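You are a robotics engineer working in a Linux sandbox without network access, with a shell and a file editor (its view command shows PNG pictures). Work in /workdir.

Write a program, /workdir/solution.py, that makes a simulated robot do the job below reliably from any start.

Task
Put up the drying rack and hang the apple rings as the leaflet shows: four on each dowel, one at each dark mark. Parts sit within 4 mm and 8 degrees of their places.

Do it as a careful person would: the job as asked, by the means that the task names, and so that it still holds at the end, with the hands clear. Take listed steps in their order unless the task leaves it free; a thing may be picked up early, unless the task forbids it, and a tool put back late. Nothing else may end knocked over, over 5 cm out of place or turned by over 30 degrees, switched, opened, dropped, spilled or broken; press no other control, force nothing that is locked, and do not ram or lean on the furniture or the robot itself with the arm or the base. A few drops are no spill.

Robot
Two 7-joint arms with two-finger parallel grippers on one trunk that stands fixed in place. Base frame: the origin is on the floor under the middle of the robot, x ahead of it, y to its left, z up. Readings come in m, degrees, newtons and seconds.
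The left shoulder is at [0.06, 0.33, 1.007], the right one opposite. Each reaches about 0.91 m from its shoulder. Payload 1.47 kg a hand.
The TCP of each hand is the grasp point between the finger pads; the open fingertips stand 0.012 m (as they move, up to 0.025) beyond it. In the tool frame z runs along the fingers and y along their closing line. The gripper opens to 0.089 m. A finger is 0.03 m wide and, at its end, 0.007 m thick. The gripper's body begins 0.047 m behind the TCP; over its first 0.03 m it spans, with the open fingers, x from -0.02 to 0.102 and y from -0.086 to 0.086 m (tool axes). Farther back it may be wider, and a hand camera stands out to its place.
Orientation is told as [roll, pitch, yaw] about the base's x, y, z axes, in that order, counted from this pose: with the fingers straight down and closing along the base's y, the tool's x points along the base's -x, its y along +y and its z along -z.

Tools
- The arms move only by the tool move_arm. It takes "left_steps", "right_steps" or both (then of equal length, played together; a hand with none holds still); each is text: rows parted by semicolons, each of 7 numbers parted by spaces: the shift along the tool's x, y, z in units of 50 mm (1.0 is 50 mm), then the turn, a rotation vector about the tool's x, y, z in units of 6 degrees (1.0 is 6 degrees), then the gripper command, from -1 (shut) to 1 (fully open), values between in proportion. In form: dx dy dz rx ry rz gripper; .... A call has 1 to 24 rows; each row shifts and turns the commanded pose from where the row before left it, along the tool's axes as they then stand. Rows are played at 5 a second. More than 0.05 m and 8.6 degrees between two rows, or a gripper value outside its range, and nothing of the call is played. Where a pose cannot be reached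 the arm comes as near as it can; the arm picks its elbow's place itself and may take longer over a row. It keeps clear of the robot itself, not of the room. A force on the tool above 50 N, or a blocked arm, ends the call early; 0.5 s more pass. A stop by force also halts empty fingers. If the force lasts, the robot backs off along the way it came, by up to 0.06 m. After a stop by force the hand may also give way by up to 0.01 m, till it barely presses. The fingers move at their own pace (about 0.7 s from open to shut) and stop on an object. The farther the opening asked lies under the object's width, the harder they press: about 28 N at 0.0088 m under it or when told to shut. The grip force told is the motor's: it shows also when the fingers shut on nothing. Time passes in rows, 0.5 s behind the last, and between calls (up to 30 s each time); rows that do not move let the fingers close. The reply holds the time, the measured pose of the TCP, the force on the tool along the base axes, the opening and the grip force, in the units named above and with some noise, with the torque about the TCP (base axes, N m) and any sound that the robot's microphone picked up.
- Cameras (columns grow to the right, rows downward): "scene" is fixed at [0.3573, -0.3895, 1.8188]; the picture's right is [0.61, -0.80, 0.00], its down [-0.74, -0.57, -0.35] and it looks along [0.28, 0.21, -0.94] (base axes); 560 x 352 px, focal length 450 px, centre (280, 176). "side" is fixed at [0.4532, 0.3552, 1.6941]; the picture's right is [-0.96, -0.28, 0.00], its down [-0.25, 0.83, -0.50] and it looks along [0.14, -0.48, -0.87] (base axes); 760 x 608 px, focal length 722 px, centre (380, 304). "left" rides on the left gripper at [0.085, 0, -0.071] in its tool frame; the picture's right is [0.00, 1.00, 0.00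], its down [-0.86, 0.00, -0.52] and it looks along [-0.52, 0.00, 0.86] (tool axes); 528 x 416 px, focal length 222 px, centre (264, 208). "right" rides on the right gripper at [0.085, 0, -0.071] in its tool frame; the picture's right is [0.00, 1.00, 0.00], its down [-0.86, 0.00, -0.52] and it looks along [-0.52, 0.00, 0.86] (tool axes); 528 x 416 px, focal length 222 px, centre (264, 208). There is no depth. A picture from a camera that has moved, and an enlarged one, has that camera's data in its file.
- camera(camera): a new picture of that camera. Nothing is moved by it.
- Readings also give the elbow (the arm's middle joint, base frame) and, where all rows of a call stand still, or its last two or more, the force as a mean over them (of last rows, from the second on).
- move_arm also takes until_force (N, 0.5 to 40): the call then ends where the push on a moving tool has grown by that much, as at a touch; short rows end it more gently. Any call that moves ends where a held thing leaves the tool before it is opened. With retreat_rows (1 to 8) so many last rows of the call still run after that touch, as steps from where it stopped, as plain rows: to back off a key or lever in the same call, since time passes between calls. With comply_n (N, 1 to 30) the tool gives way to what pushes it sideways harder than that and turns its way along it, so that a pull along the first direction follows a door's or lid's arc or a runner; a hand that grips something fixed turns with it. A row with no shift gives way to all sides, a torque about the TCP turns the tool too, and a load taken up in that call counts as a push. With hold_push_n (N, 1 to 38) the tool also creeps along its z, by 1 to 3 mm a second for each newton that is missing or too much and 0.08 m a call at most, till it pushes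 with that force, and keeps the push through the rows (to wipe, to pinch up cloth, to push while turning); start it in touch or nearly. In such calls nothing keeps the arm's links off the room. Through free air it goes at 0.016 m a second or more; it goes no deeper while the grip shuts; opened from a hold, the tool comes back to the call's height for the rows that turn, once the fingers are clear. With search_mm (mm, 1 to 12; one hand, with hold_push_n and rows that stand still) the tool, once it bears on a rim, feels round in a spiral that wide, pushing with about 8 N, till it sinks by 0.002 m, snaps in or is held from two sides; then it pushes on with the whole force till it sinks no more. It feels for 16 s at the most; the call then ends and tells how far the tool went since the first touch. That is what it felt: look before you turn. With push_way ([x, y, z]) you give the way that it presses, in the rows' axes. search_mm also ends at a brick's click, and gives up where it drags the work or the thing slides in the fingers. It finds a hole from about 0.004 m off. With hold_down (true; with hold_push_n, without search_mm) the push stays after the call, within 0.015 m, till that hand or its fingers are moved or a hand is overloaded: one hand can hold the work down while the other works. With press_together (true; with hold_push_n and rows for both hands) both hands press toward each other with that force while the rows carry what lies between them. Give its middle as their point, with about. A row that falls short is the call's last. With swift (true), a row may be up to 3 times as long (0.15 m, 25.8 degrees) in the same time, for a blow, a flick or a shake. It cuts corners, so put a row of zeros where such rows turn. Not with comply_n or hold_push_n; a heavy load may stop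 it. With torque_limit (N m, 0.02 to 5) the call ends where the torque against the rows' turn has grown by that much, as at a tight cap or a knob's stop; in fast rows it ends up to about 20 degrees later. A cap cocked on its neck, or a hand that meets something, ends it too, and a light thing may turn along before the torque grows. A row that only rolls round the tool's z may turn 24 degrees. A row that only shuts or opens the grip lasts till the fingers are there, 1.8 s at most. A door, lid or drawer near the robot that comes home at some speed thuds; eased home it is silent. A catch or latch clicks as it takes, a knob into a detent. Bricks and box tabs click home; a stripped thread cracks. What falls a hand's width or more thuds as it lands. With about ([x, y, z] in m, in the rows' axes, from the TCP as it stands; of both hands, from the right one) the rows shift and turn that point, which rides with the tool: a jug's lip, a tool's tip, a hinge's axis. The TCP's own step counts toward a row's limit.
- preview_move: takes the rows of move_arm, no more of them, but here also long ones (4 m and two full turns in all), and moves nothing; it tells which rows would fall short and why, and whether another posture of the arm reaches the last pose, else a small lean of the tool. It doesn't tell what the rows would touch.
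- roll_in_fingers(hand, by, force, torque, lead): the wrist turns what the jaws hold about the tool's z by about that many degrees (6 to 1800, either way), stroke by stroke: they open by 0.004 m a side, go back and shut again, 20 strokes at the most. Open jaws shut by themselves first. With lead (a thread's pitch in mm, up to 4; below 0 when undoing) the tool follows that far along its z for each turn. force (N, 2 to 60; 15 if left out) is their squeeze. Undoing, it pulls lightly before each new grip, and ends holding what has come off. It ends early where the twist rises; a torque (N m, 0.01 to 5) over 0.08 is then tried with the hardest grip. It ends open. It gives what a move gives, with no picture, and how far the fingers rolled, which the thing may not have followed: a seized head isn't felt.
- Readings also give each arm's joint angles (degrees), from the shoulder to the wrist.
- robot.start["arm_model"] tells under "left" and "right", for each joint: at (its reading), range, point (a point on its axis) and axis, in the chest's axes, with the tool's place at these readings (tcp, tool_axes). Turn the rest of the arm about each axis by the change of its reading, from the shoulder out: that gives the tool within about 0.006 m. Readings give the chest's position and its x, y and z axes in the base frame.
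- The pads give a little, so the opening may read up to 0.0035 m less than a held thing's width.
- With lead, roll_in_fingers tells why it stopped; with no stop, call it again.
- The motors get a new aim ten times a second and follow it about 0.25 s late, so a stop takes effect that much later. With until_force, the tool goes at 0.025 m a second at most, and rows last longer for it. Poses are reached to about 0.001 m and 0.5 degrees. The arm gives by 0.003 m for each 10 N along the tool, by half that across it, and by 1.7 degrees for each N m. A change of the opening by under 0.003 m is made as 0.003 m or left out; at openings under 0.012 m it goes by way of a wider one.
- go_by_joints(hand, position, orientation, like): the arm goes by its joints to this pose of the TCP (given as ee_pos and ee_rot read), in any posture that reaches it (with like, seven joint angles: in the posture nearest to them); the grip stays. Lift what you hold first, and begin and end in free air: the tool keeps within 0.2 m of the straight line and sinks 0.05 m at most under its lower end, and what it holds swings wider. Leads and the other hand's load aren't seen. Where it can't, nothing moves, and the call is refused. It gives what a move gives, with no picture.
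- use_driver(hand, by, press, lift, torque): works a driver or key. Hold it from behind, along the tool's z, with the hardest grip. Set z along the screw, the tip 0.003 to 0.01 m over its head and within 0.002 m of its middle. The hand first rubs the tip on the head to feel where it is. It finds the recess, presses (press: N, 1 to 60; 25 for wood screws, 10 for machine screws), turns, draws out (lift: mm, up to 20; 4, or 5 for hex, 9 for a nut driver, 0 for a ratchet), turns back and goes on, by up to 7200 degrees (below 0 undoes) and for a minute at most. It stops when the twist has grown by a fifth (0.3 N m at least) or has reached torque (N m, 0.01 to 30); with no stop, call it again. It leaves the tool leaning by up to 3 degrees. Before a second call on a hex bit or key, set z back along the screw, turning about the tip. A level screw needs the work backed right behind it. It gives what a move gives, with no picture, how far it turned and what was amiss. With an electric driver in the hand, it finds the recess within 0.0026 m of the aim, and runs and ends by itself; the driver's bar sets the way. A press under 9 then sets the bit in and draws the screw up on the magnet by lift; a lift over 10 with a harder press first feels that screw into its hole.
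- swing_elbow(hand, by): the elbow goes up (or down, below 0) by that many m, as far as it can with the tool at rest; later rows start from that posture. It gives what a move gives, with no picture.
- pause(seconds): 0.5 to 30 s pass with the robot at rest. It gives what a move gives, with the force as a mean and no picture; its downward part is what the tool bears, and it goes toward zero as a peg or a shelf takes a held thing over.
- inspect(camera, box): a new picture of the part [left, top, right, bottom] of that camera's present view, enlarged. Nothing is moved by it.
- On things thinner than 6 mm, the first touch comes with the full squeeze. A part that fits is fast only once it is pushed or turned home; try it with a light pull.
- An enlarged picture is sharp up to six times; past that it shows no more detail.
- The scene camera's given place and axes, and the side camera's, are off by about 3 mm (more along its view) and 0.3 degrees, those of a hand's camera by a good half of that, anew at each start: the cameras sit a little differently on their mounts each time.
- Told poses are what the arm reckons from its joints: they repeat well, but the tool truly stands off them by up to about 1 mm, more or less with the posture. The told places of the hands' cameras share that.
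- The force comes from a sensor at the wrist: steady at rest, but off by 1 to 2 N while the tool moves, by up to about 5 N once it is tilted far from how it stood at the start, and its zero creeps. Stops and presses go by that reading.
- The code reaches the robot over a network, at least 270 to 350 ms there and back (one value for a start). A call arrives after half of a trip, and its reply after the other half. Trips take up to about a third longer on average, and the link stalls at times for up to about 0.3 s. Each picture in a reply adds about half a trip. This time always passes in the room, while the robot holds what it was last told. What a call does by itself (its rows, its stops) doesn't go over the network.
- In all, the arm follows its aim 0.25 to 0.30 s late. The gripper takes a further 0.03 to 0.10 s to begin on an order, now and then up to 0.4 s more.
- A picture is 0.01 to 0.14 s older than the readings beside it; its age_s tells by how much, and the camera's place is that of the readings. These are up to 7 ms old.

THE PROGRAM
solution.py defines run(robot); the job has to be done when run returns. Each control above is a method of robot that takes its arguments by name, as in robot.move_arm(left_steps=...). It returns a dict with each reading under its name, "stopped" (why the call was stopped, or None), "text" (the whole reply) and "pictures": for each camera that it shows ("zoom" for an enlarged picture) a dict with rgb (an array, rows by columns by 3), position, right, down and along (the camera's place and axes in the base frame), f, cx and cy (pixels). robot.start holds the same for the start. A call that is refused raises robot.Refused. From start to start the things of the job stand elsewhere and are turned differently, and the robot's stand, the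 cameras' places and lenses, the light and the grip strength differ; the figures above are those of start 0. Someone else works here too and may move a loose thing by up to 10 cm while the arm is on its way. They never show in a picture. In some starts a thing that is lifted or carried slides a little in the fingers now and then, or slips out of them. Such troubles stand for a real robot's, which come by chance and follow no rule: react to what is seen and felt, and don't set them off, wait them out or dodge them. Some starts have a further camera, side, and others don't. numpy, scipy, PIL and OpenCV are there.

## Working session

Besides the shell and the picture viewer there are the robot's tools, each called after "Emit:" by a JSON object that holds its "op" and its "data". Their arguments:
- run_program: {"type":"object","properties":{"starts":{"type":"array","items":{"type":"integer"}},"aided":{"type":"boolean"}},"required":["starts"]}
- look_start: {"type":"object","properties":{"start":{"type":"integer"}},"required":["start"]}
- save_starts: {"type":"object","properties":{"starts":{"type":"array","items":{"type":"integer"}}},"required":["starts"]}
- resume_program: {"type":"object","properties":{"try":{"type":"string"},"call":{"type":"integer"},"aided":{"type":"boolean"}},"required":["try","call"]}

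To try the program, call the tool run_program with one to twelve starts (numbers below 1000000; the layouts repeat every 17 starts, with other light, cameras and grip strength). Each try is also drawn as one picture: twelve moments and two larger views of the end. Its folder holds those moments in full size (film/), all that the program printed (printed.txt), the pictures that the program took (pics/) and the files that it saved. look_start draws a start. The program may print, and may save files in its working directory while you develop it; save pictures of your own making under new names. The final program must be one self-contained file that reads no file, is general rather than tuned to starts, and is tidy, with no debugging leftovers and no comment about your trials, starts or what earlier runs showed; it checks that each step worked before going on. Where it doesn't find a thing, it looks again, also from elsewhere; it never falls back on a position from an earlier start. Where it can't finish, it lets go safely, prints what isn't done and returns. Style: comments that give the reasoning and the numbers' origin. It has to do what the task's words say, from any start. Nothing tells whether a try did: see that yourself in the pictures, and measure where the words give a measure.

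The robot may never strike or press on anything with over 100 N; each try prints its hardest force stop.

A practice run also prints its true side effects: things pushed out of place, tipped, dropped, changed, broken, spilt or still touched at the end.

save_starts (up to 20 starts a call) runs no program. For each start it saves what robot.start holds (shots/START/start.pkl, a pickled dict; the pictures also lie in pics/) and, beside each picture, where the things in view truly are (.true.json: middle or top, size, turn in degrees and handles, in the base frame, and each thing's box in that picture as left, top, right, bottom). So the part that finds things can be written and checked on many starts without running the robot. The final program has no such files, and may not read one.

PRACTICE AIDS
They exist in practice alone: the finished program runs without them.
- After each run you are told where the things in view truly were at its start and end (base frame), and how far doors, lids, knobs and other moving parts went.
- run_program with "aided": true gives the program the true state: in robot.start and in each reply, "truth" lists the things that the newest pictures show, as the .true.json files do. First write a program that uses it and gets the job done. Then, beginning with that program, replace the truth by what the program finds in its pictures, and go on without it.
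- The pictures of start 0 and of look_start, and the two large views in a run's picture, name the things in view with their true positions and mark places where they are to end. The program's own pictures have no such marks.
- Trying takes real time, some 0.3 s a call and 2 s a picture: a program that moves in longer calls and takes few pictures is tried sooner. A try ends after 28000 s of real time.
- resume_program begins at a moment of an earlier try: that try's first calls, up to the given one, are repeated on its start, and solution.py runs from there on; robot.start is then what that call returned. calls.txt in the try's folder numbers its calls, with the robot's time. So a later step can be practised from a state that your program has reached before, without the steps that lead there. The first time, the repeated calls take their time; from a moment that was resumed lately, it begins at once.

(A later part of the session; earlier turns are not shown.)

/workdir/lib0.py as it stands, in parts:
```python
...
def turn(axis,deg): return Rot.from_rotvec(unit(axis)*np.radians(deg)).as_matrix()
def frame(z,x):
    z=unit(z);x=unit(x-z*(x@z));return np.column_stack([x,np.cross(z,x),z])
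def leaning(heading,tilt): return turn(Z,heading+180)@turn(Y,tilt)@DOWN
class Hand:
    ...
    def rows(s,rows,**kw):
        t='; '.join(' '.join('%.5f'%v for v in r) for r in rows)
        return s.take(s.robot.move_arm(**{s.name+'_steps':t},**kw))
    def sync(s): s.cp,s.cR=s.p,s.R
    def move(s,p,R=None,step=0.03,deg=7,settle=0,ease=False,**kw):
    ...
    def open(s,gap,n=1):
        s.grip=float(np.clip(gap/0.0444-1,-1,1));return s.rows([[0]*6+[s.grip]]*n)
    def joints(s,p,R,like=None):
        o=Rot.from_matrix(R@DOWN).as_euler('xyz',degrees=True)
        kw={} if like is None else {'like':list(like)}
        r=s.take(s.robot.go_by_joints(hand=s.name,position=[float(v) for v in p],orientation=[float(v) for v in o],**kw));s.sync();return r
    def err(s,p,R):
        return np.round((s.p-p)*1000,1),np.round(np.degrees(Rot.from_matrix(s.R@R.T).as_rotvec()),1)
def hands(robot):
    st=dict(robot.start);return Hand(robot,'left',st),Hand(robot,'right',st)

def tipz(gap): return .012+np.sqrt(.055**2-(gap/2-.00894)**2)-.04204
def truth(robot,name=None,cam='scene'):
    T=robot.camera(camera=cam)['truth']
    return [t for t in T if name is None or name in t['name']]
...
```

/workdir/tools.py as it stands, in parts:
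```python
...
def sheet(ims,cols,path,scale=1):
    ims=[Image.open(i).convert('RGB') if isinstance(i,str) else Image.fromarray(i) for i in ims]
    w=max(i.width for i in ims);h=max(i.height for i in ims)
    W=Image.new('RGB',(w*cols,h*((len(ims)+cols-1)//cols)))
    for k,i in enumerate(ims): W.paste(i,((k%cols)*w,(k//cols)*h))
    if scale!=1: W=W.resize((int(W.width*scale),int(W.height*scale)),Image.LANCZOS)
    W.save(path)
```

Emit:
{"op": "run_program", "data": {"starts": [0], "aided": true}}

```text
start 0: the program ran to its end; ended at 172 s after 81 calls; force stops 0; side effects: none; picture: runs/007_start0/film.png
truly, at the start (base frame, m): drying rack base middle [0.724, -0.151, 0.76], turned -91.0 degrees; forked post middle [0.556, 0.164, 0.793], turned -115.0 degrees; forked post middle [0.563, 0.091, 0.793], turned -80.0 degrees; forked post middle [0.573, -0.338, 0.793], turned -98.0 degrees; forked post middle [0.554, -0.383, 0.793], turned -68.0 degrees; wooden dowel middle [0.564, -0.121, 0.768], turned -87.0 degrees; apple ring middle [0.646, 0.199, 0.76], turned -86.0 degrees; apple ring middle [0.643, 0.067, 0.76], turned -61.0 degrees; apple ring middle [0.814, 0.162, 0.758], turned -103.0 degrees; apple ring middle [0.756, 0.072, 0.76], turned -90.0 degrees; wooden dowel middle [0.608, -0.119, 0.768], turned -87.0 degrees; apple ring middle [0.644, -0.404, 0.76], turned -86.0 degrees; apple ring middle [0.627, -0.545, 0.759], turned 53.0 degrees; apple ring middle [0.75, -0.375, 0.76], turned 108.0 degrees; apple ring middle [0.731, -0.515, 0.76], turned 143.0 degrees; dowel rest middle [0.586, -0.12, 0.759], turned -87.0 degrees
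truly, at the end (base frame, m): drying rack base middle [0.724, -0.147, 0.76], turned -91.0 degrees; forked post middle [0.701, 0.02, 0.773], turned 89.0 degrees; forked post middle [0.764, -0.043, 0.798], turned -91.0 degrees; forked post middle [0.761, -0.252, 0.798], turned -91.0 degrees; forked post middle [0.685, -0.251, 0.798], turned -90.0 degrees; wooden dowel middle [0.564, -0.121, 0.768], turned -87.0 degrees; apple ring middle [0.646, 0.199, 0.76], turned -86.0 degrees; apple ring middle [0.643, 0.067, 0.76], turned -61.0 degrees; apple ring middle [0.814, 0.162, 0.758], turned -103.0 degrees; apple ring middle [0.756, 0.072, 0.76], turned -90.0 degrees; wooden dowel middle [0.608, -0.119, 0.768], turned -87.0 degrees; apple ring middle [0.644, -0.404, 0.76], turned -86.0 degrees; apple ring middle [0.627, -0.545, 0.759], turned 53.0 degrees; apple ring middle [0.75, -0.375, 0.76], turned 108.0 degrees; apple ring middle [0.731, -0.515, 0.76], turned 143.0 degrees; dowel rest middle [0.586, -0.12, 0.759], turned -87.0 degrees
, -0.2])) [-4.3 -1.2  7.2] [0.09, 0.08, 0.08] []
  push (array([  2.4,   3.9, -15.3]), array([ 0.2, -0.5, -0.2])) [-5.6 -1.4  9.7] [0.08, 0.16, 0.1] []
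   off (array([ 1.8,  2.6, -1.6]), array([ 0.4, -0.5,  0.2])) [24.3, 38.9, -17.3, 102.2, 26.1, 5.5, -10.0] []
   off (array([-1.3, -1.4, -5.6]), array([-0.5,  0.4, -0.5])) [29.4, 33.5, -24.1, 102.1, 22.4, 12.6, -5.9] []
grip 0.018 27.9 [ 0.  -0.8 -0.5] []
lifted 0.018 [-0.4 -1.  -1. ]
over (array([ 0.5, -1.1,  4.3]), array([0.1, 0.1, 0.2])) [10.7, 23.1, -6.7, 120.8, -27.5, 1.8, 33.5]
STOP stopped in row 6 (right hand): the force on the tool changed by as much as was asked; the commanded pose now lies on the row's line, as far along as the tool got
   off (array([ 0.5, -0.5, 20.9]), array([0.1, 0.1, 0.2])) [11.2, 23.6, -7.3, 120.7, -27.7, 1.3, 33.8] []
down (array([ 0.5, -0.5,  0.9]), array([0.1, 0.1, 0.2])) [-0.4 -1.1 -0.5] ["stopped in row 6 (right hand): the force on the tool changed by as much as was asked; the commanded pose now lies on the row's line, as far along as the tool got"]
search (array([  0.5,   5.5, -14.3]), array([-0.4,  0.3, -0.1])) [-0.3 -1.3  0. ] ['the right tool went since the first touch: [-0.0003, 0.006, -0.0151]', 'stopped in row 2 (right hand): it sank and bears again, or is held from two sides; the commanded pose is now the measured one']
  push (array([  0.6,   5.5, -14.3]), array([-0.3,  0.2, -0. ])) [-1.5 -1.4  2.5] [0.15, -0.05, 0.09] []
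   off (array([0.1, 0. , 2.9]), array([ 0.1, -0.1,  0.1])) [15.6, 26.0, -11.4, 120.3, -28.4, -0.4, 36.3] []
  push (array([  0.6,   5.5, -14.4]), array([-0.3,  0.2, -0. ])) [-2.3 -1.5  4. ] [0.14, -0.01, 0.07] []
  push (array([  0.6,   5.5, -14.4]), array([-0.3,  0.1, -0.1])) [-3.7 -1.8  6.8] [0.15, 0.04, 0.06] []
   off (array([0.1, 0. , 3. ]), array([-0. , -0.1, -0.1])) [15.7, 26.0, -11.5, 120.3, -28.4, -0.4, 36.4] []
  push (array([  0.7,   5.5, -14.4]), array([-0.3,  0.1, -0.1])) [-4.3 -2.   8.1] [0.16, 0.08, 0.06] []
  push (array([  0.7,   5.4, -14.4]), array([-0.3,  0.1, -0.2])) [-5.  -2.   9.6] [0.15, 0.11, 0.04] []
   off (array([ 0.6,  4.5, -0.6]), array([ 0.5, -0.2,  0.5])) [14.2, 25.9, -10.3, 120.6, -28.3, -1.3, 35.5] []
   off (array([-0.6, -4.4, -6.5]), array([-0.4,  0.5, -0.6])) [8.8, 18.6, -3.6, 120.3, -24.5, 7.4, 30.2] []
[([0.701, 0.02, 0.773], 89.0, 99, [0.756, 0.789]), ([0.764, -0.043, 0.798], -91.0, 0, [0.755, 0.842]), ([0.761, -0.252, 0.798], -91.0, 0, [0.755, 0.842]), ([0.685, -0.251, 0.798], -90.0, 0, [0.755, 0.842])]
```

```bash
cd /workdir; cat runs/007_start0/printed.txt | cut -c1-330;python3 -c "
from tools import *
import glob
f=sorted(glob.glob('runs/007_start0/pics/*zoom.png'))
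sheet(f,3,'pics/a.png',0.8)"
```

```text
grip 0.018 27.8 [ 0.1 -0.3  0.2] []
lifted 0.018 [ 0.1 -0.1 -0.1]
over (array([-0.4, -1.2,  3.2]), array([ 0. ,  0.3, -0.2])) [-116.1, -75.3, 113.5, 61.0, 59.1, 43.2, 10.7]
STOP stopped in row 6 (left hand): the force on the tool changed by as much as was asked; the commanded pose now lies on the row's line, as far along as the tool got
   off (array([-0.6, -1. , 19.4]), array([-0.1,  0.3, -0.2])) [-116.1, -75.6, 113.7, 61.0, 59.3, 42.9, 10.7] []
down (array([-0.6, -1. , -0.6]), array([-0.1,  0.3, -0.2])) [0.  0.  0.5] ["stopped in row 6 (left hand): the force on the tool changed by as much as was asked; the commanded pose now lies on the row's line, as far along as the tool got"]
search (array([  1.6,   5.7, -15.8]), array([-0.7,  0.2, -0.1])) [ 0.1 -0.9  0.6] ['the left tool went since the first touch: [0.0021, 0.0069, -0.0152]', 'stopped in row 2 (left hand): it sank and bears again, or is held from two sides; the commanded pose is now the measured one']
  push (array([  1.6,   5.5, -15.8]), array([-0.6,  0.1, -0.1])) [-0.7 -0.1  3. ] [0.08, 0.04, 0.06] []
   off (array([-0.1, -0.2,  3. ]), array([ 0.1, -0.1, -0. ])) [-116.3, -76.5, 114.7, 62.3, 60.9, 40.8, 9.3] []
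  push (array([  1.5,   5.5, -15.8]), array([-0.6,  0.1, -0.1])) [-1.   0.1  3.8] [0.09, 0.04, 0.07] []
  push (array([  1.5,   5.4, -15.8]), array([-0.5,  0.1, -0.1])) [-2.   0.5  6.1] [0.13, 0.09, 0.08] []
   off (array([-0.1, -0.2,  3. ]), array([ 0.1, -0.1, -0. ])) [-116.3, -76.5, 114.6, 62.2, 60.9, 40.8, 9.4] []
  push (array([  1.4,   5.3, -15.8]), array([-0.5,  0. , -0.1])) [-2.6  0.6  7.1] [0.16, 0.07, 0.09] []
  push (array([  1.7,   5. , -15.9]), array([-0.4,  0. , -0.1])) [-3.4  1.   9.3] [0.19, 0.12, 0.09] []
   off (array([ 1.7,  3.6, -2. ]), array([ 0.4, -0. ,  0.3])) [-116.3, -77.0, 114.2, 61.6, 60.4, 41.2, 10.2] []
   off (array([-1.3, -3.5, -4.4]), array([-0.2,  0.4, -0.1])) [-116.2, -72.7, 111.6, 60.0, 58.1, 46.8, 11.0] []
   off (array([ 0.4,  2.5, -2.7]), array([-0.4, -0.4, -0.1])) [-79.8, -16.5, 102.4, 136.6, 78.5, 14.6, -70.2] []
grip 0.018 27.5 [-0.2 -0.2  0.3] []
lifted 0.018 [0.1 0.1 0. ]
over (array([-0.3, -1.3,  4.2]), array([-0.1,  0.4, -0.2])) [-99.9, -66.4, 114.5, 85.1, 58.9, 35.3, 6.3]
STOP stopped in row 5 (left hand): the force on the tool changed by as much as was asked; the commanded pose now lies on the row's line, as far along as the tool got
   off (array([-0.5, -1.3, 20.9]), array([-0.1,  0.4, -0.2])) [-99.9, -66.6, 114.7, 85.1, 59.1, 35.1, 6.3] []
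down (array([-0.5, -1.3,  0.9]), array([-0.1,  0.4, -0.2])) [-0.3  0.1  0.7] ["stopped in row 5 (left hand): the force on the tool changed by as much as was asked; the commanded pose now lies on the row's line, as far along as the tool got"]
search (array([ 1.6, -2.6,  0.7]), array([ 0.5, -0.5, -0.2])) [1.6 2.  6.3] ['the left tool went since the first touch: [0.0018, -0.0012, -0.0003]']
  push (array([ 1.7, -2.9,  0.7]), array([ 0.5, -0.4, -0.2])) [0.2 2.7 8.8] [0.2, -0.1, 0.07] []
   off (array([-0.2, -0.5,  3. ]), array([-0.2,  0. , -0.1])) [-99.7, -67.6, 114.2, 84.7, 59.3, 34.6, 6.7] []
  push (array([ 1.4, -3.1,  0.7]), array([ 0.3, -0.5, -0.3])) [0.3 2.4 9.6] [0.12, -0.15, 0.04] []
  push (array([ 1. , -3.3,  0.7]), array([ 0.3, -0.6, -0.2])) [-0.2  2.5 12. ] [0.16, -0.09, 0.07] []
   off (array([-0.1, -0.4,  3. ]), array([-0.1,  0. ,  0. ])) [-99.8, -67.6, 114.3, 84.6, 59.4, 34.6, 6.6] []
  push (array([ 1.3, -3.5,  0.7]), array([ 0.2, -0.5, -0.2])) [-1.4  2.4 13.3] [0.14, -0.04, 0.05] []
  push (array([ 1.2, -3.8,  0.6]), array([ 0.2, -0.7, -0.2])) [-1.6  2.9 15.4] [0.18, -0.02, 0.06] []
   off (array([ 2.1, -3.1, 13.7]), array([-0.7, -1.1, -0.2])) [-99.6, -67.6, 114.8, 85.5, 60.7, 32.5, 5.7] []
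   off (array([ -3.5,   1. , -26.3]), array([0.6, 1.8, 0. ])) [-98.8, -64.8, 111.7, 84.8, 57.3, 38.2, 6.8] []
grip 0.018 27.8 [-0.1 -1.  -0.6] []
lifted 0.018 [-0.2 -1.  -1.1]
over (array([ 0.8, -0.5,  3.9]), array([ 0.2, -0.1, -0.3])) [27.1, 37.0, -21.1, 102.0, 25.6, 9.3, -8.9]
STOP stopped in row 5 (right hand): the force on the tool changed by as much as was asked; the commanded pose now lies on the row's line, as far along as the tool got
   off (array([ 1. , -0.7, 19.7]), array([ 0.2, -0.1, -0.3])) [26.6, 37.4, -20.6, 102.0, 25.7, 8.8, -9.1] []
down (array([ 1. , -0.7, -0.3]), array([ 0.2, -0.1, -0.3])) [-0.3 -1.1 -0.5] ["stopped in row 5 (right hand): the force on the tool changed by as much as was asked; the commanded pose now lies on the row's line, as far along as the tool got"]
search (array([  2.1,   3.9, -15.3]), array([ 0.2, -0.4, -0.1])) [-0.5 -1.2 -0.2] ['the right tool went since the first touch: [0.0012, 0.0047, -0.0152]', 'stopped in row 2 (right hand): it sank and bears again, or is held from two sides; the commanded pose is now the measured one']
  push (array([  2.2,   3.9, -15.3]), array([ 0.2, -0.4, -0.2])) [-1.5 -1.2  2.1] [0.12, -0.06, 0.08] []
   off (array([0.1, 0. , 3. ]), array([-0. , -0. , -0.1])) [25.6, 39.3, -18.8, 101.6, 25.7, 6.7, -8.9] []
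  push (array([  2.2,   3.9, -15.3]), array([ 0.2, -0.4, -0.2])) [-2.2 -1.2  3.4] [0.11, -0.03, 0.08] []
  push (array([  2.2,   3.9, -15.3]), array([ 0.2, -0.5, -0.2])) [-3.6 -1.1  5.9] [0.09, 0.04, 0.08] []
   off (array([0.1, 0. , 3. ]), array([-0. , -0.1, -0. ])) [25.6, 39.3, -18.8, 101.5, 25.7, 6.7, -8.9] []
  push (array([  2.3,   3.9, -15.3]), array([ 0.2, -0.5, -0.2])) [-4.3 -1.2  7.2] [0.09, 0.08, 0.08] []
  push (array([  2.4,   3.9, -15.3]), array([ 0.2, -0.5, -0.2])) [-5.6 -1.4  9.7] [0.08, 0.16, 0.1] []
   off (array([ 1.8,  2.6, -1.6]), array([ 0.4, -0.5,  0.2])) [24.3, 38.9, -17.3, 102.2, 26.1, 5.5, -10.0] []
   off (array([-1.3, -1.4, -5.6]), array([-0.5,  0.4, -0.5])) [29.4, 33.5, -24.1, 102.1, 22.4, 12.6, -5.9] []
grip 0.018 27.9 [ 0.  -0.8 -0.5] []
lifted 0.018 [-0.4 -1.  -1. ]
over (array([ 0.5, -1.1,  4.3]), array([0.1, 0.1, 0.2])) [10.7, 23.1, -6.7, 120.8, -27.5, 1.8, 33.5]
STOP stopped in row 6 (right hand): the force on the tool changed by as much as was asked; the commanded pose now lies on the row's line, as far along as the tool got
   off (array([ 0.5, -0.5, 20.9]), array([0.1, 0.1, 0.2])) [11.2, 23.6, -7.3, 120.7, -27.7, 1.3, 33.8] []
down (array([ 0.5, -0.5,  0.9]), array([0.1, 0.1, 0.2])) [-0.4 -1.1 -0.5] ["stopped in row 6 (right hand): the force on the tool changed by as much as was asked; the commanded pose now lies on the row's line, as far along as the tool got"]
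search (array([  0.5,   5.5, -14.3]), array([-0.4,  0.3, -0.1])) [-0.3 -1.3  0. ] ['the right tool went since the first touch: [-0.0003, 0.006, -0.0151]', 'stopped in row 2 (right hand): it sank and bears again, or is held from two sides; the commanded pose is now the measured one']
  push (array([  0.6,   5.5, -14.3]), array([-0.3,  0.2, -0. ])) [-1.5 -1.4  2.5] [0.15, -0.05, 0.09] []
   off (array([0.1, 0. , 2.9]), array([ 0.1, -0.1,  0.1])) [15.6, 26.0, -11.4, 120.3, -28.4, -0.4, 36.3] []
  push (array([  0.6,   5.5, -14.4]), array([-0.3,  0.2, -0. ])) [-2.3 -1.5  4. ] [0.14, -0.01, 0.07] []
  push (array([  0.6,   5.5, -14.4]), array([-0.3,  0.1, -0.1])) [-3.7 -1.8  6.8] [0.15, 0.04, 0.06] []
   off (array([0.1, 0. , 3. ]), array([-0. , -0.1, -0.1])) [15.7, 26.0, -11.5, 120.3, -28.4, -0.4, 36.4] []
  push (array([  0.7,   5.5, -14.4]), array([-0.3,  0.1, -0.1])) [-4.3 -2.   8.1] [0.16, 0.08, 0.06] []
  push (array([  0.7,   5.4, -14.4]), array([-0.3,  0.1, -0.2])) [-5.  -2.   9.6] [0.15, 0.11, 0.04] []
   off (array([ 0.6,  4.5, -0.6]), array([ 0.5, -0.2,  0.5])) [14.2, 25.9, -10.3, 120.6, -28.3, -1.3, 35.5] []
   off (array([-0.6, -4.4, -6.5]), array([-0.4,  0.5, -0.6])) [8.8, 18.6, -3.6, 120.3, -24.5, 7.4, 30.2] []
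[([0.701, 0.02, 0.773], 89.0, 99, [0.756, 0.789]), ([0.764, -0.043, 0.798], -91.0, 0, [0.755, 0.842]), ([0.761, -0.252, 0.798], -91.0, 0, [0.755, 0.842]), ([0.685, -0.251, 0.798], -90.0, 0, [0.755, 0.842])]
```

View /workdir/pics/a.png

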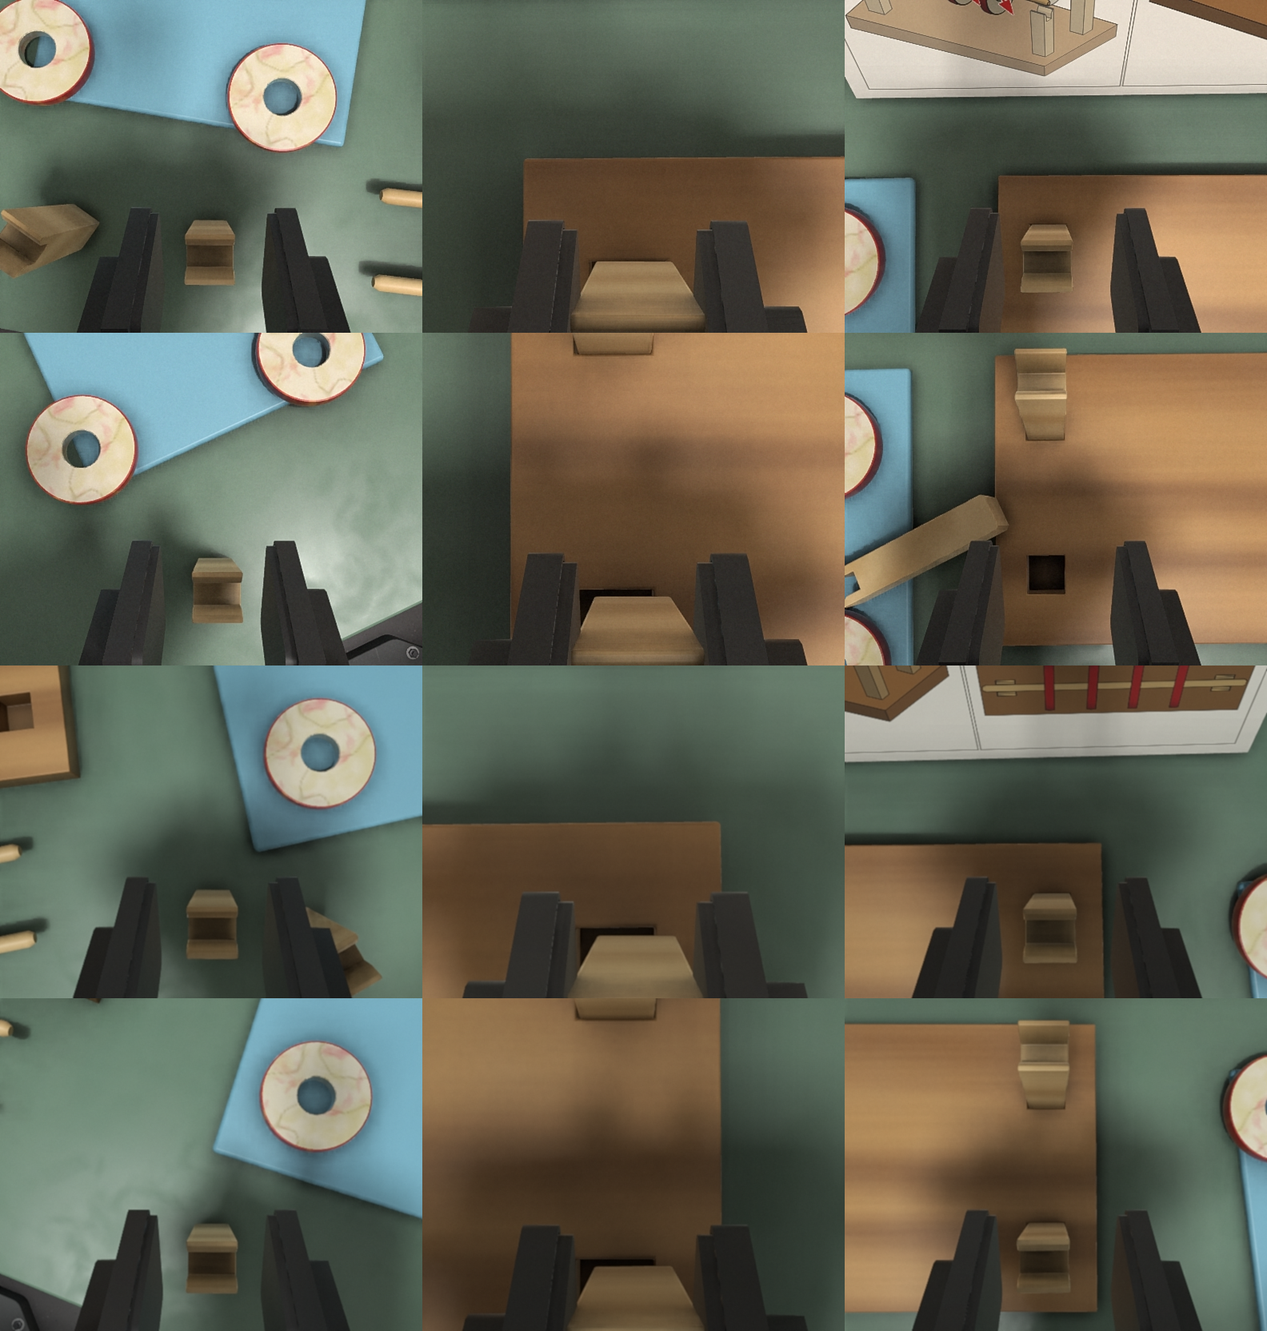

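```bash
cd /workdir
cat > exp.py <<'E'
def posts_in(robot,L,R):
    T=robot.start['truth']
    bc=np.array([t for t in T if 'base' in t['name']][0]['centre'])
    posts=[t for t in T if 'post' in t['name']]
    L.joints([0.5,0.25,0.98],leaning(0,30),[20,10,0,120,0,30,20]);R.joints([0.5,-0.35,0.98],leaning(0,30),[0,10,0,120,0,30,0])
    TILT=35
    for H,sg in ((L,1),(R,-1)):
        mine=sorted([t for t in posts if sg*(t['centre'][1]-bc[1])>0],key=lambda t:-t['centre'][0])
        for t,sx in zip(mine,(1,-1)):
            base=truth(robot,'base')[0]
            B=turn(Z,base['yaw']+90);bc=np.array(base['centre'])
            top=np.array([*t['centre'][:2],0.837])
            R0=leaning(t['yaw']+90,TILT)
            g=np.array([-0.003,0,0.012])
            p=top-0.013*Z-R0@g
            H.grip=0.028/0.0444-1
            H.move(p+0.06*Z,R0)
            H.move(p,R0,until_force=5)
            r=H.open(0)
            foot=H.R.T@(top-0.087*Z-H.p);foot[1]=0
            H.move(p+0.11*Z,R0)
            R1=leaning(base['yaw']+90,TILT)
            s=bc+B@[sx*0.038,sg*0.105,0.01]
            p1=s-R1@foot
            H.move(p1+0.09*Z,R1)
            H.move(p1+0.01*Z,R1,settle=1);H.sync()
            H.move(p1+0.004*Z,R1,settle=1);print('over',H.err(p1,R1),H['joint angles'])
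            robot.inspect(camera=H.name,box=[220,170,308,260])
            r=H.move(p1-0.02*Z,R1,step=0.002,until_force=6);print('down',H.err(p1,R1),H.f)
            if H.p[2]>p1[2]-0.01:
                r=H.rows([[0]*6+[-1]]*2,hold_push_n=10,search_mm=3,push_way=[float(v) for v in H.R.T@-Z]);H.sync();print('search',H.err(p1,R1),H.f)
            H.open(0.03);H.move(H.cp+0.06*Z)
        H.move([0.5,sg*0.3,0.98],leaning(0,30))
    print([ (t['centre'],t['yaw'],t['tilt'],t['foot_top_z']) for t in truth(robot,'post')])
def sc(d): return np.sin(np.radians(d)),np.cos(np.radians(d))
def run(robot):
    L,R=hands(robot)
    posts_in(robot,L,R)
    T=truth(robot)
    base=[t for t in T if 'base' in t['name']][0];B=turn(Z,base['yaw']+90);bc=np.array(base['centre'])
    dowels=sorted([t for t in T if 'wooden' in t['name']],key=lambda t:-t['centre'][0])
    for H,G,sg,sx,d in ((R,L,1,1,dowels[0]),(L,R,-1,-1,dowels[1])):
        rings=sorted([t for t in T if 'apple' in t['name'] and sg*(t['centre'][1]-bc[1])>0],key=lambda t:t['centre'][0])
        a=turn(Z,d['yaw']+90)@Y*sg
        s,c=sc(30)
        R0=frame(s*a-c*Z,a)
        end=np.array(d['centre'])-0.128*a
        corner=np.array([0.015,0,0.025])
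        p=end+0.024*a+0.002*Z-R0@corner
        H.grip=0.024/0.0444-1
        H.move(p+0.08*Z,R0);print('pre',H['joint angles'])
        robot.camera(camera=H.name)
        H.move(p,R0,until_force=5);H.open(0);print('dowel',H['finger_gap'],H['grasp_force'],H.f)
        e_t=R0.T@(end-p)
        H.move(p+0.10*Z,R0,ease=True)
        a=Y*sg
        Rs=turn(Y,-18)@frame(s*a-c*Z,a)
        E=np.array([0.58,bc[1]-sg*0.128,0.86])
        H.move(E-Rs@e_t,Rs,ease=True);print('station',H['joint angles'])
        for t,m in zip(rings,(0.065,0.107,0.149,0.191)):
            rc=np.array(t['centre'])
            sh=np.array([0.06,0.33*sg,0]);hd=np.degrees(np.arctan2(*(rc-sh)[1::-1]))
            Rp=leaning(hd*0.5,50)
            corner=np.array([-0.015,0,tipz(0.058)])
            p=rc-0.003*Z-Rp@corner
            G.grip=0.072/0.0444-1
            G.move(p+0.08*Z,Rp);print('ring',G['joint angles'])
            robot.camera(camera=G.name)
            G.move(p+0.01*Z,Rp)
            G.move(p,Rp,until_force=4);G.open(0.055);print('  grip',G['finger_gap'],G['grasp_force'],G.f)
            r_t=G.R.T@(rc-G.p)
            G.move(p+0.12*Z,Rp,ease=True);print('  lifted',G['finger_gap'],G['grasp_force'],G.f)
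            s,c=sc(62)
            Rt=frame(-c*a-s*Z,a)
            G.move(E+0.28*a+0.03*Z-Rt@r_t,Rt,ease=True);print('  at tip',G['joint angles'])
            G.move(E+0.275*a-Rt@r_t,Rt,ease=True)
            robot.camera(camera=G.name)
            robot.camera(camera=H.name)
            G.move(E+m*a-Rt@r_t,Rt,step=0.02,ease=True);print('  on',G['joint angles'],G.f,H.f)
            G.move(G.cp-0.004*Z)
            robot.inspect(camera='side',box=[250,200,500,450])
            G.open(0.072)
            G.move(G.cp+0.06*Z)
            robot.camera(camera=G.name)
            print([(t['name'][:6],t['centre'],t['yaw'],t['tilt']) for t in truth(robot,cam=H.name) if t['centre'][2]>0.81])
            G.move(G.cp+0.04*Z+0.2*a)
        s,c=sc(30)
        G.move([0.5,sg*0.3,0.98],leaning(0,30))
        Ef=bc+B@[sx*0.038,-sg*(0.128+0.014),0];Ef[2]=0.835
        Rf=B@Rs
        H.move(H.cp+0.05*Z,ease=True)
        H.move(Ef+0.07*Z-Rf@e_t,Rf,step=0.02,ease=True)
        H.move(Ef+0.015*Z-Rf@e_t,Rf,step=0.02,ease=True)
        robot.camera(camera=H.name);robot.inspect(camera='side',box=[200,180,420,400])
        H.move(Ef-0.005*Z-Rf@e_t,Rf,step=0.002,until_force=2);print('laid',H.p+H.R@e_t,H.f)
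        H.open(0.022)
        robot.inspect(camera='side',box=[200,180,420,400])
        print([(t['name'][:6],t['centre'],t['yaw'],t['tilt']) for t in truth(robot,cam=H.name) if t['centre'][2]>0.79])
        H.move(H.cp-0.014*B@a);H.open(0);H.move(H.cp+0.014*B@a,step=0.003);H.open(0.022)
        H.move(H.cp-0.02*B@a+0.05*Z)
        print([(t['name'][:6],t['centre'],t['yaw'],t['tilt']) for t in truth(robot,cam=H.name) if t['centre'][2]>0.79])
        H.move([0.5,-sg*0.3,0.98],leaning(0,30))
    robot.inspect(camera='side',box=[200,180,420,400])
E
cat lib0.py exp.py > solution.py
```

```text
(no output)
```

Emit:
{"op": "run_program", "data": {"starts": [0], "aided": true}}

```text
start 0: the program ran to its end; ended at 456 s after 253 calls; force stops 0; side effects: none; picture: runs/008_start0/film.png
truly, at the start (base frame, m): drying rack base middle [0.724, -0.151, 0.76], turned -91.0 degrees; forked post middle [0.556, 0.164, 0.793], turned -115.0 degrees; forked post middle [0.563, 0.091, 0.793], turned -80.0 degrees; forked post middle [0.573, -0.338, 0.793], turned -98.0 degrees; forked post middle [0.554, -0.383, 0.793], turned -68.0 degrees; wooden dowel middle [0.564, -0.121, 0.768], turned -87.0 degrees; apple ring middle [0.646, 0.199, 0.76], turned -86.0 degrees; apple ring middle [0.643, 0.067, 0.76], turned -61.0 degrees; apple ring middle [0.814, 0.162, 0.758], turned -103.0 degrees; apple ring middle [0.756, 0.072, 0.76], turned -90.0 degrees; wooden dowel middle [0.608, -0.119, 0.768], turned -87.0 degrees; apple ring middle [0.644, -0.404, 0.76], turned -86.0 degrees; apple ring middle [0.627, -0.545, 0.759], turned 53.0 degrees; apple ring middle [0.75, -0.375, 0.76], turned 108.0 degrees; apple ring middle [0.731, -0.515, 0.76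], turned 143.0 degrees; dowel rest middle [0.586, -0.12, 0.759], turned -87.0 degrees
truly, at the end (base frame, m): drying rack base middle [0.724, -0.151, 0.76], turned -91.0 degrees; forked post middle [0.688, -0.046, 0.798], turned -91.0 degrees; forked post middle [0.763, -0.047, 0.798], turned -91.0 degrees; forked post middle [0.76, -0.257, 0.798], turned -91.0 degrees; forked post middle [0.684, -0.255, 0.798], turned -91.0 degrees; wooden dowel middle [0.562, -0.119, 0.763], turned -100.0 degrees; apple ring middle [0.591, -0.193, 0.776], turned 18.0 degrees; apple ring middle [0.591, -0.255, 0.754], turned 175.0 degrees; apple ring middle [0.624, -0.06, 0.768], turned -74.0 degrees; apple ring middle [0.622, -0.134, 0.754], turned 87.0 degrees; wooden dowel middle [0.593, -0.122, 0.768], turned -89.0 degrees; apple ring middle [0.616, -0.124, 0.771], turned 165.0 degrees; apple ring middle [0.625, -0.078, 0.768], turned -136.0 degrees; apple ring middle [0.533, -0.197, 0.764], turned 47.0 degrees; apple ring middle [0.521, -0.135, 0.754], turned 50.0 degrees; dowel rest middle [0.586, -0.12, 0.759], turned -87.0 degrees
.2, -47.7, 168.1, 91.7, 25.0, -8.0, -10.7]
  grip 0.0564 3.4 [0.2 0.4 0.4]
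  lifted 0.0564 3.4 [0.3 0.2 0.1]
  at tip [-124.0, -28.1, 141.0, 101.5, 53.6, 57.7, 81.2]
  on [-122.3, -37.3, 145.9, 92.2, 57.0, 54.4, 87.4] [ 0.4 -0.1 -0.1] [ 0.1 -0.1  0.1]
[]
laid [ 0.75851222 -0.2943091   0.82757365] [ 0.1 -0.4  0.1]
[('forked', [0.688, -0.046, 0.798], -91.0, 0), ('forked', [0.763, -0.047, 0.798], -91.0, 0), ('forked', [0.76, -0.257, 0.798], -91.0, 0), ('forked', [0.684, -0.255, 0.798], -91.0, 0), ('apple ', [0.583, -0.088, 0.798], 4.0, 87)]
[('forked', [0.688, -0.046, 0.798], -91.0, 0), ('forked', [0.763, -0.047, 0.798], -91.0, 0), ('forked', [0.76, -0.257, 0.798], -91.0, 0), ('forked', [0.684, -0.255, 0.798], -91.0, 0), ('apple ', [0.583, -0.088, 0.798], 4.0, 87)]
pre [-33.6, 48.5, 68.0, 111.9, -30.1, 34.9, -44.0]
dowel 0.0 23.1 [ 0.5 -0.4  0.2]
station [-26.4, 41.6, 59.8, 115.5, -42.6, 16.9, -39.4]
ring [5.7, 22.2, -25.2, 118.7, 128.8, 14.7, -127.5]
  grip 0.0573 3.8 [ 0.5 -0.2  1.4]
  lifted 0.0573 3.0 [-0.3 -1.3 -1.5]
  at tip [29.8, 23.3, -45.9, 106.9, 45.8, 72.5, 54.7]
  on [46.4, 24.9, -36.1, 108.8, 52.1, 56.8, 71.6] [ 0.  -0.1  0.5] [ 0.2 -0.6  0.3]
[]
ring [-47.1, 29.4, 48.0, 136.7, 28.0, -32.0, -40.6]
  grip 0.0561 3.7 [-0.5 -1.1 -1. ]
  lifted 0.0561 3.5 [-0.4 -1.2 -1.3]
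  at tip [29.1, 22.8, -44.9, 107.0, 45.6, 72.3, 54.8]
  on [43.5, 23.5, -37.7, 110.7, 51.4, 58.6, 67.5] [-0.1  0.   0.7] [ 0.4 -0.3  0.2]
[]
ring [-11.6, 34.9, 1.1, 96.3, 118.8, 1.8, -121.1]
  grip 0.0567 4.7 [ 0.1 -1.   0.4]
  lifted 0.0567 4.8 [-0.4 -1.3 -1.2]
  at tip [27.7, 22.0, -43.0, 107.3, 44.5, 71.5, 55.4]
  on [39.0, 22.4, -37.6, 111.6, 49.4, 60.2, 64.3] [0.3 0.3 0.5] [ 0.3 -0.5  0.2]
[]
ring [-23.0, 37.9, 30.5, 111.1, 42.2, -22.0, -51.8]
  grip 0.0588 0.1 [-0.4 -1.2 -0.9]
  lifted 0.0564 2.8 [-0.4 -1.5 -1.3]
  at tip [33.2, 24.5, -50.2, 106.8, 47.8, 74.1, 53.6]
  on [41.9, 24.9, -47.0, 111.2, 52.2, 65.5, 58.6] [0.2 0.2 0.6] [ 0.3 -0.6  0.2]
[]
   off (array([0.2, 0.8, 3.5]), array([-0.1,  0.7, -0. ])) [38.9, -28.0, -34.2, 147.1, -35.2, 31.0, 30.4] []
laid [ 0.68934021 -0.00791219  0.83063578] [ 0.6 -0.5  0.4]
[('forked', [0.688, -0.046, 0.798], -91.0, 0), ('forked', [0.763, -0.047, 0.798], -91.0, 0), ('forked', [0.76, -0.257, 0.798], -91.0, 0), ('forked', [0.684, -0.255, 0.798], -91.0, 0)]
[('forked', [0.688, -0.046, 0.798], -91.0, 0), ('forked', [0.763, -0.047, 0.798], -91.0, 0), ('forked', [0.76, -0.257, 0.798], -91.0, 0), ('forked', [0.684, -0.255, 0.798], -91.0, 0)]
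```

```bash
cd /workdir; cat runs/008_start0/printed.txt | grep -v "^STOP stopped in row . (.* hand): the force on the tool changed" | sed 's/array//g' | cut -c1-400 | head -120
```

```text
over (([ 0.1, -0.3,  4.5]), ([-0.1, -0.1,  0. ])) [17.4, 58.0, 25.1, 61.7, -57.4, 42.0, 61.8]
STOP stopped in row 13 (left hand): the force on the tool changed by as much as was asked; the commanded pose now lies on the row's line, as far along as the tool got
   off (([-1. , -0. ,  5.1]), ([-0.1, -0.1,  0. ])) [17.8, 59.2, 23.8, 62.2, -58.2, 40.2, 63.3] []
down (([ -1. ,  -0. , -14.9]), ([-0.1, -0.1,  0. ])) [0.  0.  0.7]
over (([-0.4, -0.1,  5.1]), ([0.2, 0.1, 0.1])) [11.5, 45.6, 31.3, 84.3, -67.5, 40.5, 76.5]
STOP stopped in row 13 (left hand): the force on the tool changed by as much as was asked; the commanded pose now lies on the row's line, as far along as the tool got
   off (([-0.2, -0.7,  6.5]), ([0.2, 0.1, 0.1])) [11.2, 47.6, 31.7, 84.2, -70.4, 40.1, 78.6] []
down (([ -0.2,  -0.7, -13.5]), ([0.2, 0.1, 0.1])) [0.  0.2 0.3]
over (([-0.2,  0.2,  4. ]), ([-0.1,  0. ,  0.2])) [-9.4, 35.8, 15.4, 100.1, -45.4, 13.6, 42.6]
STOP stopped in row 13 (right hand): the force on the tool changed by as much as was asked; the commanded pose now lies on the row's line, as far along as the tool got
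   off (([-0.4, -0. ,  6.3]), ([-0.1,  0. ,  0.2])) [-7.6, 37.6, 12.8, 99.9, -47.0, 11.5, 44.6] []
down (([ -0.4,  -0. , -13.7]), ([-0.1,  0. ,  0.2])) [-0.2 -1.   0.1]
over (([0.6, 0. , 4.8]), ([-0.3,  0.1, -0. ])) [-19.1, 26.1, 23.6, 115.5, -65.8, 11.5, 62.0]
STOP stopped in row 13 (right hand): the force on the tool changed by as much as was asked; the commanded pose now lies on the row's line, as far along as the tool got
   off (([-0.2,  0.3,  5. ]), ([-0.3,  0.1, -0. ])) [-16.1, 28.3, 19.9, 114.6, -71.1, 9.8, 67.4] []
down (([ -0.2,   0.3, -15. ]), ([-0.3,  0.1, -0. ])) [-0.7 -1.2 -0.1]
[([0.688, -0.046, 0.798], -91.0, 0, [0.755, 0.842]), ([0.763, -0.047, 0.798], -91.0, 0, [0.755, 0.842]), ([0.76, -0.257, 0.798], -91.0, 0, [0.755, 0.842]), ([0.684, -0.256, 0.799], -91.0, 0, [0.755, 0.842])]
pre [-10.3, 26.4, 9.7, 102.8, 30.6, 57.8, -112.7]
   off (([ 1. , -0.3, 23.1]), ([-0.1, -0.5,  0. ])) [-10.5, 31.8, 10.5, 104.5, 32.0, 50.8, -116.5] []
dowel 0.0 21.5 [ 0.6 -0.1  0.6]
station [-16.6, 10.0, 13.6, 127.0, 49.5, 39.0, -136.3]
ring [-113.4, -36.5, 132.5, 126.3, -18.6, -22.8, 45.6]
  grip 0.0561 1.9 [ 0.3 -0.2  0.3]
  lifted 0.0561 2.1 [ 0.4 -0.1  0.1]
  at tip [-130.6, -25.8, 149.5, 102.3, 49.6, 54.4, 82.8]
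  on [-121.9, -51.4, 150.3, 68.5, 54.9, 56.0, 103.2] [0.3 0.  0. ] [ 0.  -0.5  0. ]
[]
ring [-139.1, -25.8, 151.4, 136.2, -2.9, -28.6, 17.3]
  grip 0.0564 3.1 [-0.1  0.2  0.3]
  lifted 0.0564 2.7 [ 0.3 -0.1  0.1]
  at tip [-124.6, -27.9, 141.6, 101.4, 53.4, 57.4, 81.2]
  on [-121.5, -45.8, 149.0, 78.2, 56.3, 54.7, 97.0] [ 0.4 -0.2  0.1] [ 0.  -0.5  0.3]
[]
ring [-139.5, -43.5, 160.5, 101.4, 17.6, -11.4, 3.4]
  grip 0.0573 0.5 [ 0.1  0.1 -0.2]
STOP stopped in row 1 (left hand): the held thing left the tool; the commanded pose is now the measured one
   off (([-1.000e-01, -1.000e-01, -1.147e+02]), ([-0.3, -0.2,  0.4])) [-143.1, -53.5, 164.5, 98.0, 16.1, -18.4, 5.8] []
  lifted 0.0561 5.1 [ 0.   0.  -0.1]
  at tip [-125.0, -27.7, 142.0, 101.5, 52.8, 57.6, 81.3]
  on [-121.6, -41.0, 147.4, 86.2, 57.1, 54.4, 91.5] [ 0.6 -0.2  0. ] [ 0.3 -0.3  0.3]
[]
ring [-154.2, -47.7, 168.1, 91.7, 25.0, -8.0, -10.7]
  grip 0.0564 3.4 [0.2 0.4 0.4]
  lifted 0.0564 3.4 [0.3 0.2 0.1]
  at tip [-124.0, -28.1, 141.0, 101.5, 53.6, 57.7, 81.2]
  on [-122.3, -37.3, 145.9, 92.2, 57.0, 54.4, 87.4] [ 0.4 -0.1 -0.1] [ 0.1 -0.1  0.1]
[]
laid [ 0.75851222 -0.2943091   0.82757365] [ 0.1 -0.4  0.1]
[('forked', [0.688, -0.046, 0.798], -91.0, 0), ('forked', [0.763, -0.047, 0.798], -91.0, 0), ('forked', [0.76, -0.257, 0.798], -91.0, 0), ('forked', [0.684, -0.255, 0.798], -91.0, 0), ('apple ', [0.583, -0.088, 0.798], 4.0, 87)]
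[('forked', [0.688, -0.046, 0.798], -91.0, 0), ('forked', [0.763, -0.047, 0.798], -91.0, 0), ('forked', [0.76, -0.257, 0.798], -91.0, 0), ('forked', [0.684, -0.255, 0.798], -91.0, 0), ('apple ', [0.583, -0.088, 0.798], 4.0, 87)]
pre [-33.6, 48.5, 68.0, 111.9, -30.1, 34.9, -44.0]
dowel 0.0 23.1 [ 0.5 -0.4  0.2]
station [-26.4, 41.6, 59.8, 115.5, -42.6, 16.9, -39.4]
ring [5.7, 22.2, -25.2, 118.7, 128.8, 14.7, -127.5]
  grip 0.0573 3.8 [ 0.5 -0.2  1.4]
  lifted 0.0573 3.0 [-0.3 -1.3 -1.5]
  at tip [29.8, 23.3, -45.9, 106.9, 45.8, 72.5, 54.7]
  on [46.4, 24.9, -36.1, 108.8, 52.1, 56.8, 71.6] [ 0.  -0.1  0.5] [ 0.2 -0.6  0.3]
[]
ring [-47.1, 29.4, 48.0, 136.7, 28.0, -32.0, -40.6]
  grip 0.0561 3.7 [-0.5 -1.1 -1. ]
  lifted 0.0561 3.5 [-0.4 -1.2 -1.3]
  at tip [29.1, 22.8, -44.9, 107.0, 45.6, 72.3, 54.8]
  on [43.5, 23.5, -37.7, 110.7, 51.4, 58.6, 67.5] [-0.1  0.   0.7] [ 0.4 -0.3  0.2]
[]
ring [-11.6, 34.9, 1.1, 96.3, 118.8, 1.8, -121.1]
  grip 0.0567 4.7 [ 0.1 -1.   0.4]
  lifted 0.0567 4.8 [-0.4 -1.3 -1.2]
  at tip [27.7, 22.0, -43.0, 107.3, 44.5, 71.5, 55.4]
  on [39.0, 22.4, -37.6, 111.6, 49.4, 60.2, 64.3] [0.3 0.3 0.5] [ 0.3 -0.5  0.2]
[]
ring [-23.0, 37.9, 30.5, 111.1, 42.2, -22.0, -51.8]
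  grip 0.0588 0.1 [-0.4 -1.2 -0.9]
  lifted 0.0564 2.8 [-0.4 -1.5 -1.3]
  at tip [33.2, 24.5, -50.2, 106.8, 47.8, 74.1, 53.6]
  on [41.9, 24.9, -47.0, 111.2, 52.2, 65.5, 58.6] [0.2 0.2 0.6] [ 0.3 -0.6  0.2]
[]
   off (([0.2, 0.8, 3.5]), ([-0.1,  0.7, -0. ])) [38.9, -28.0, -34.2, 147.1, -35.2, 31.0, 30.4] []
laid [ 0.68934021 -0.00791219  0.83063578] [ 0.6 -0.5  0.4]
[('forked', [0.688, -0.046, 0.798], -91.0, 0), ('forked', [0.763, -0.047, 0.798], -91.0, 0), ('forked', [0.76, -0.257, 0.798], -91.0, 0), ('forked', [0.684, -0.255, 0.798], -91.0, 0)]
[('forked', [0.688, -0.046, 0.798], -91.0, 0), ('forked', [0.763, -0.047, 0.798], -91.0, 0), ('forked', [0.76, -0.257, 0.798], -91.0, 0), ('forked', [0.684, -0.255, 0.798], -91.0, 0)]
```

View /workdir/runs/008_start0/film.png

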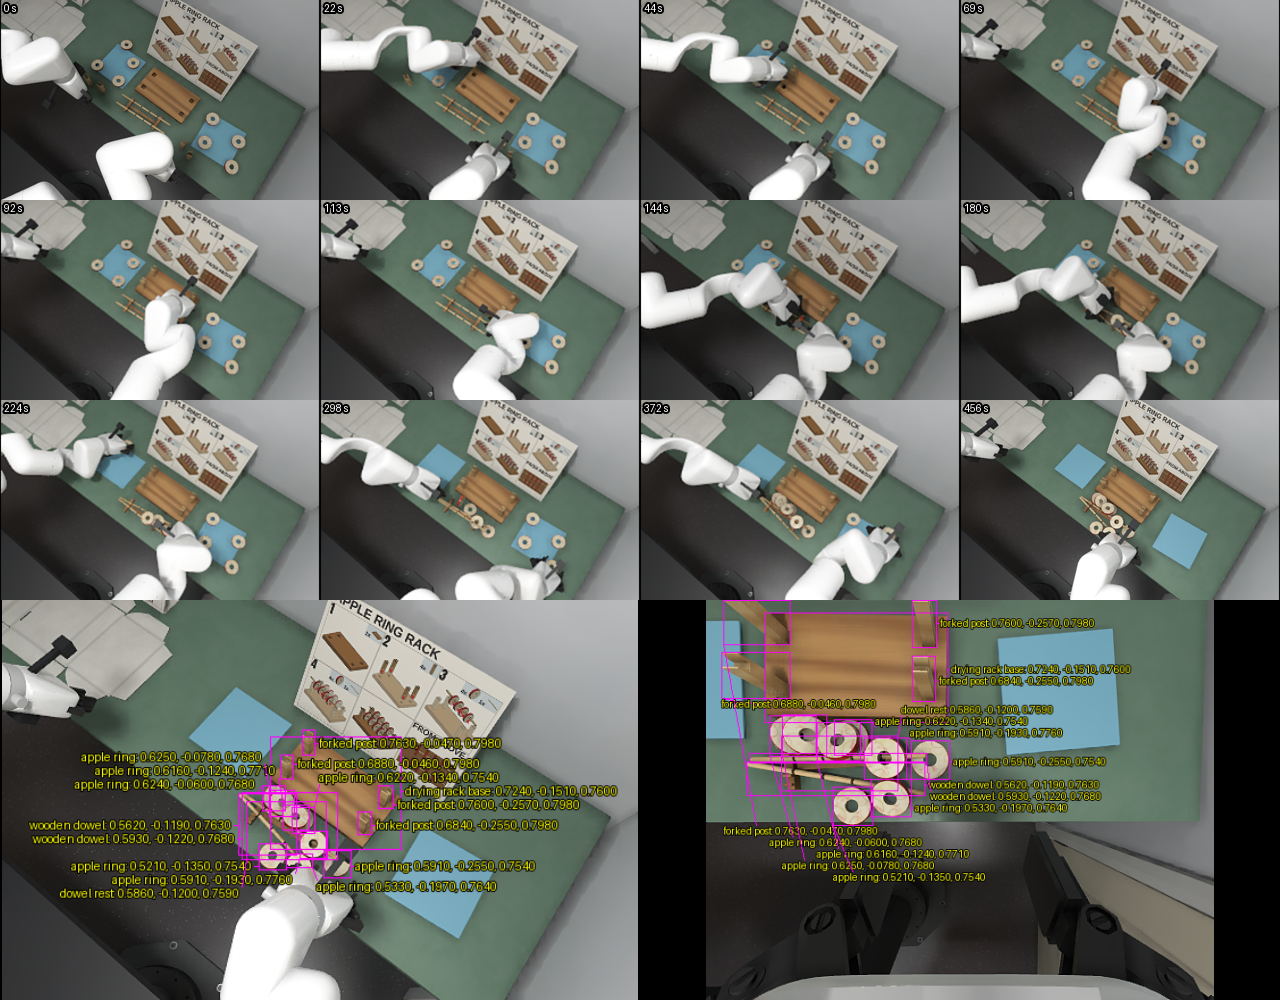

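```bash
cd /workdir; grep -n -A3 "^pre" runs/008_start0/printed.txt | cut -c1-200; ls runs/008_start0/pics | grep png | tr '\n' ' '; grep -n camera runs/008_start0/calls.txt | head -12;python3 -c "
from tools import *
import glob
f=sorted(glob.glob('runs/008_start0/pics/*.png'))
f=[x for x in f[4:] if 'scene' not in x][4:10]
print(f)
sheet(f,3,'pics/a.png',0.8)"
```

```text
18:pre [-10.3, 26.4, 9.7, 102.8, 30.6, 57.8, -112.7]
19-STOP stopped in row 3 (right hand): the force on the tool changed by as much as was asked; the commanded pose now lies on the row's line, as far along as the tool got
20-   off (array([ 1. , -0.3, 23.1]), array([-0.1, -0.5,  0. ])) [-10.5, 31.8, 10.5, 104.5, 32.0, 50.8, -116.5] []
21-dowel 0.0 21.5 [ 0.6 -0.1  0.6]
--
52:pre [-33.6, 48.5, 68.0, 111.9, -30.1, 34.9, -44.0]
53-dowel 0.0 23.1 [ 0.5 -0.4  0.2]
54-station [-26.4, 41.6, 59.8, 115.5, -42.6, 16.9, -39.4]
55-ring [5.7, 22.2, -25.2, 118.7, 128.8, 14.7, -127.5]
000_left.png 000_right.png 000_scene.png 000_side.png 004_scene.png 014_zoom.png 019_scene.png 029_zoom.png 036_scene.png 046_zoom.png 051_scene.png 061_zoom.png 067_scene.png 068_scene.png 070_right.png 078_left.png 088_left.png 089_right.png 093_zoom.png 096_left.png 097_right.png 101_left.png 111_left.png 112_right.png 115_zoom.png 119_left.png 120_right.png 123_left.png 133_left.png 134_right.png 137_zoom.png 141_left.png 142_right.png 145_left.png 155_left.png 156_right.png 159_zoom.png 162_left.png 163_right.png 170_right.png 171_zoom.png 175_zoom.png 176_right.png 182_right.png 186_left.png 192_right.png 201_right.png 202_left.png 206_zoom.png 209_right.png 210_left.png 213_right.png 222_right.png 223_left.png 227_zoom.png 230_right.png 231_left.png 234_right.png 243_right.png 244_left.png 247_zoom.png 250_right.png 251_left.png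 255_right.png 264_right.png 265_left.png 268_zoom.png 271_right.png 272_left.png 279_left.png 280_zoom.png 283_zoom.png 284_left.png 290_left.png 292_zoom.png 3:3 8.7 s camera
15:15 32.1 s camera
28:28 58.0 s camera
40:40 80.2 s camera
53:53 104.4 s camera
54:54 104.9 s camera
56:56 109.2 s camera
62:62 122.0 s camera
70:70 138.6 s camera
71:71 139.1 s camera
77:77 148.6 s camera
78:78 149.1 s camera
['runs/008_start0/pics/070_right.png', 'runs/008_start0/pics/078_left.png', 'runs/008_start0/pics/088_left.png', 'runs/008_start0/pics/089_right.png', 'runs/008_start0/pics/093_zoom.png', 'runs/008_start0/pics/096_left.png']
```

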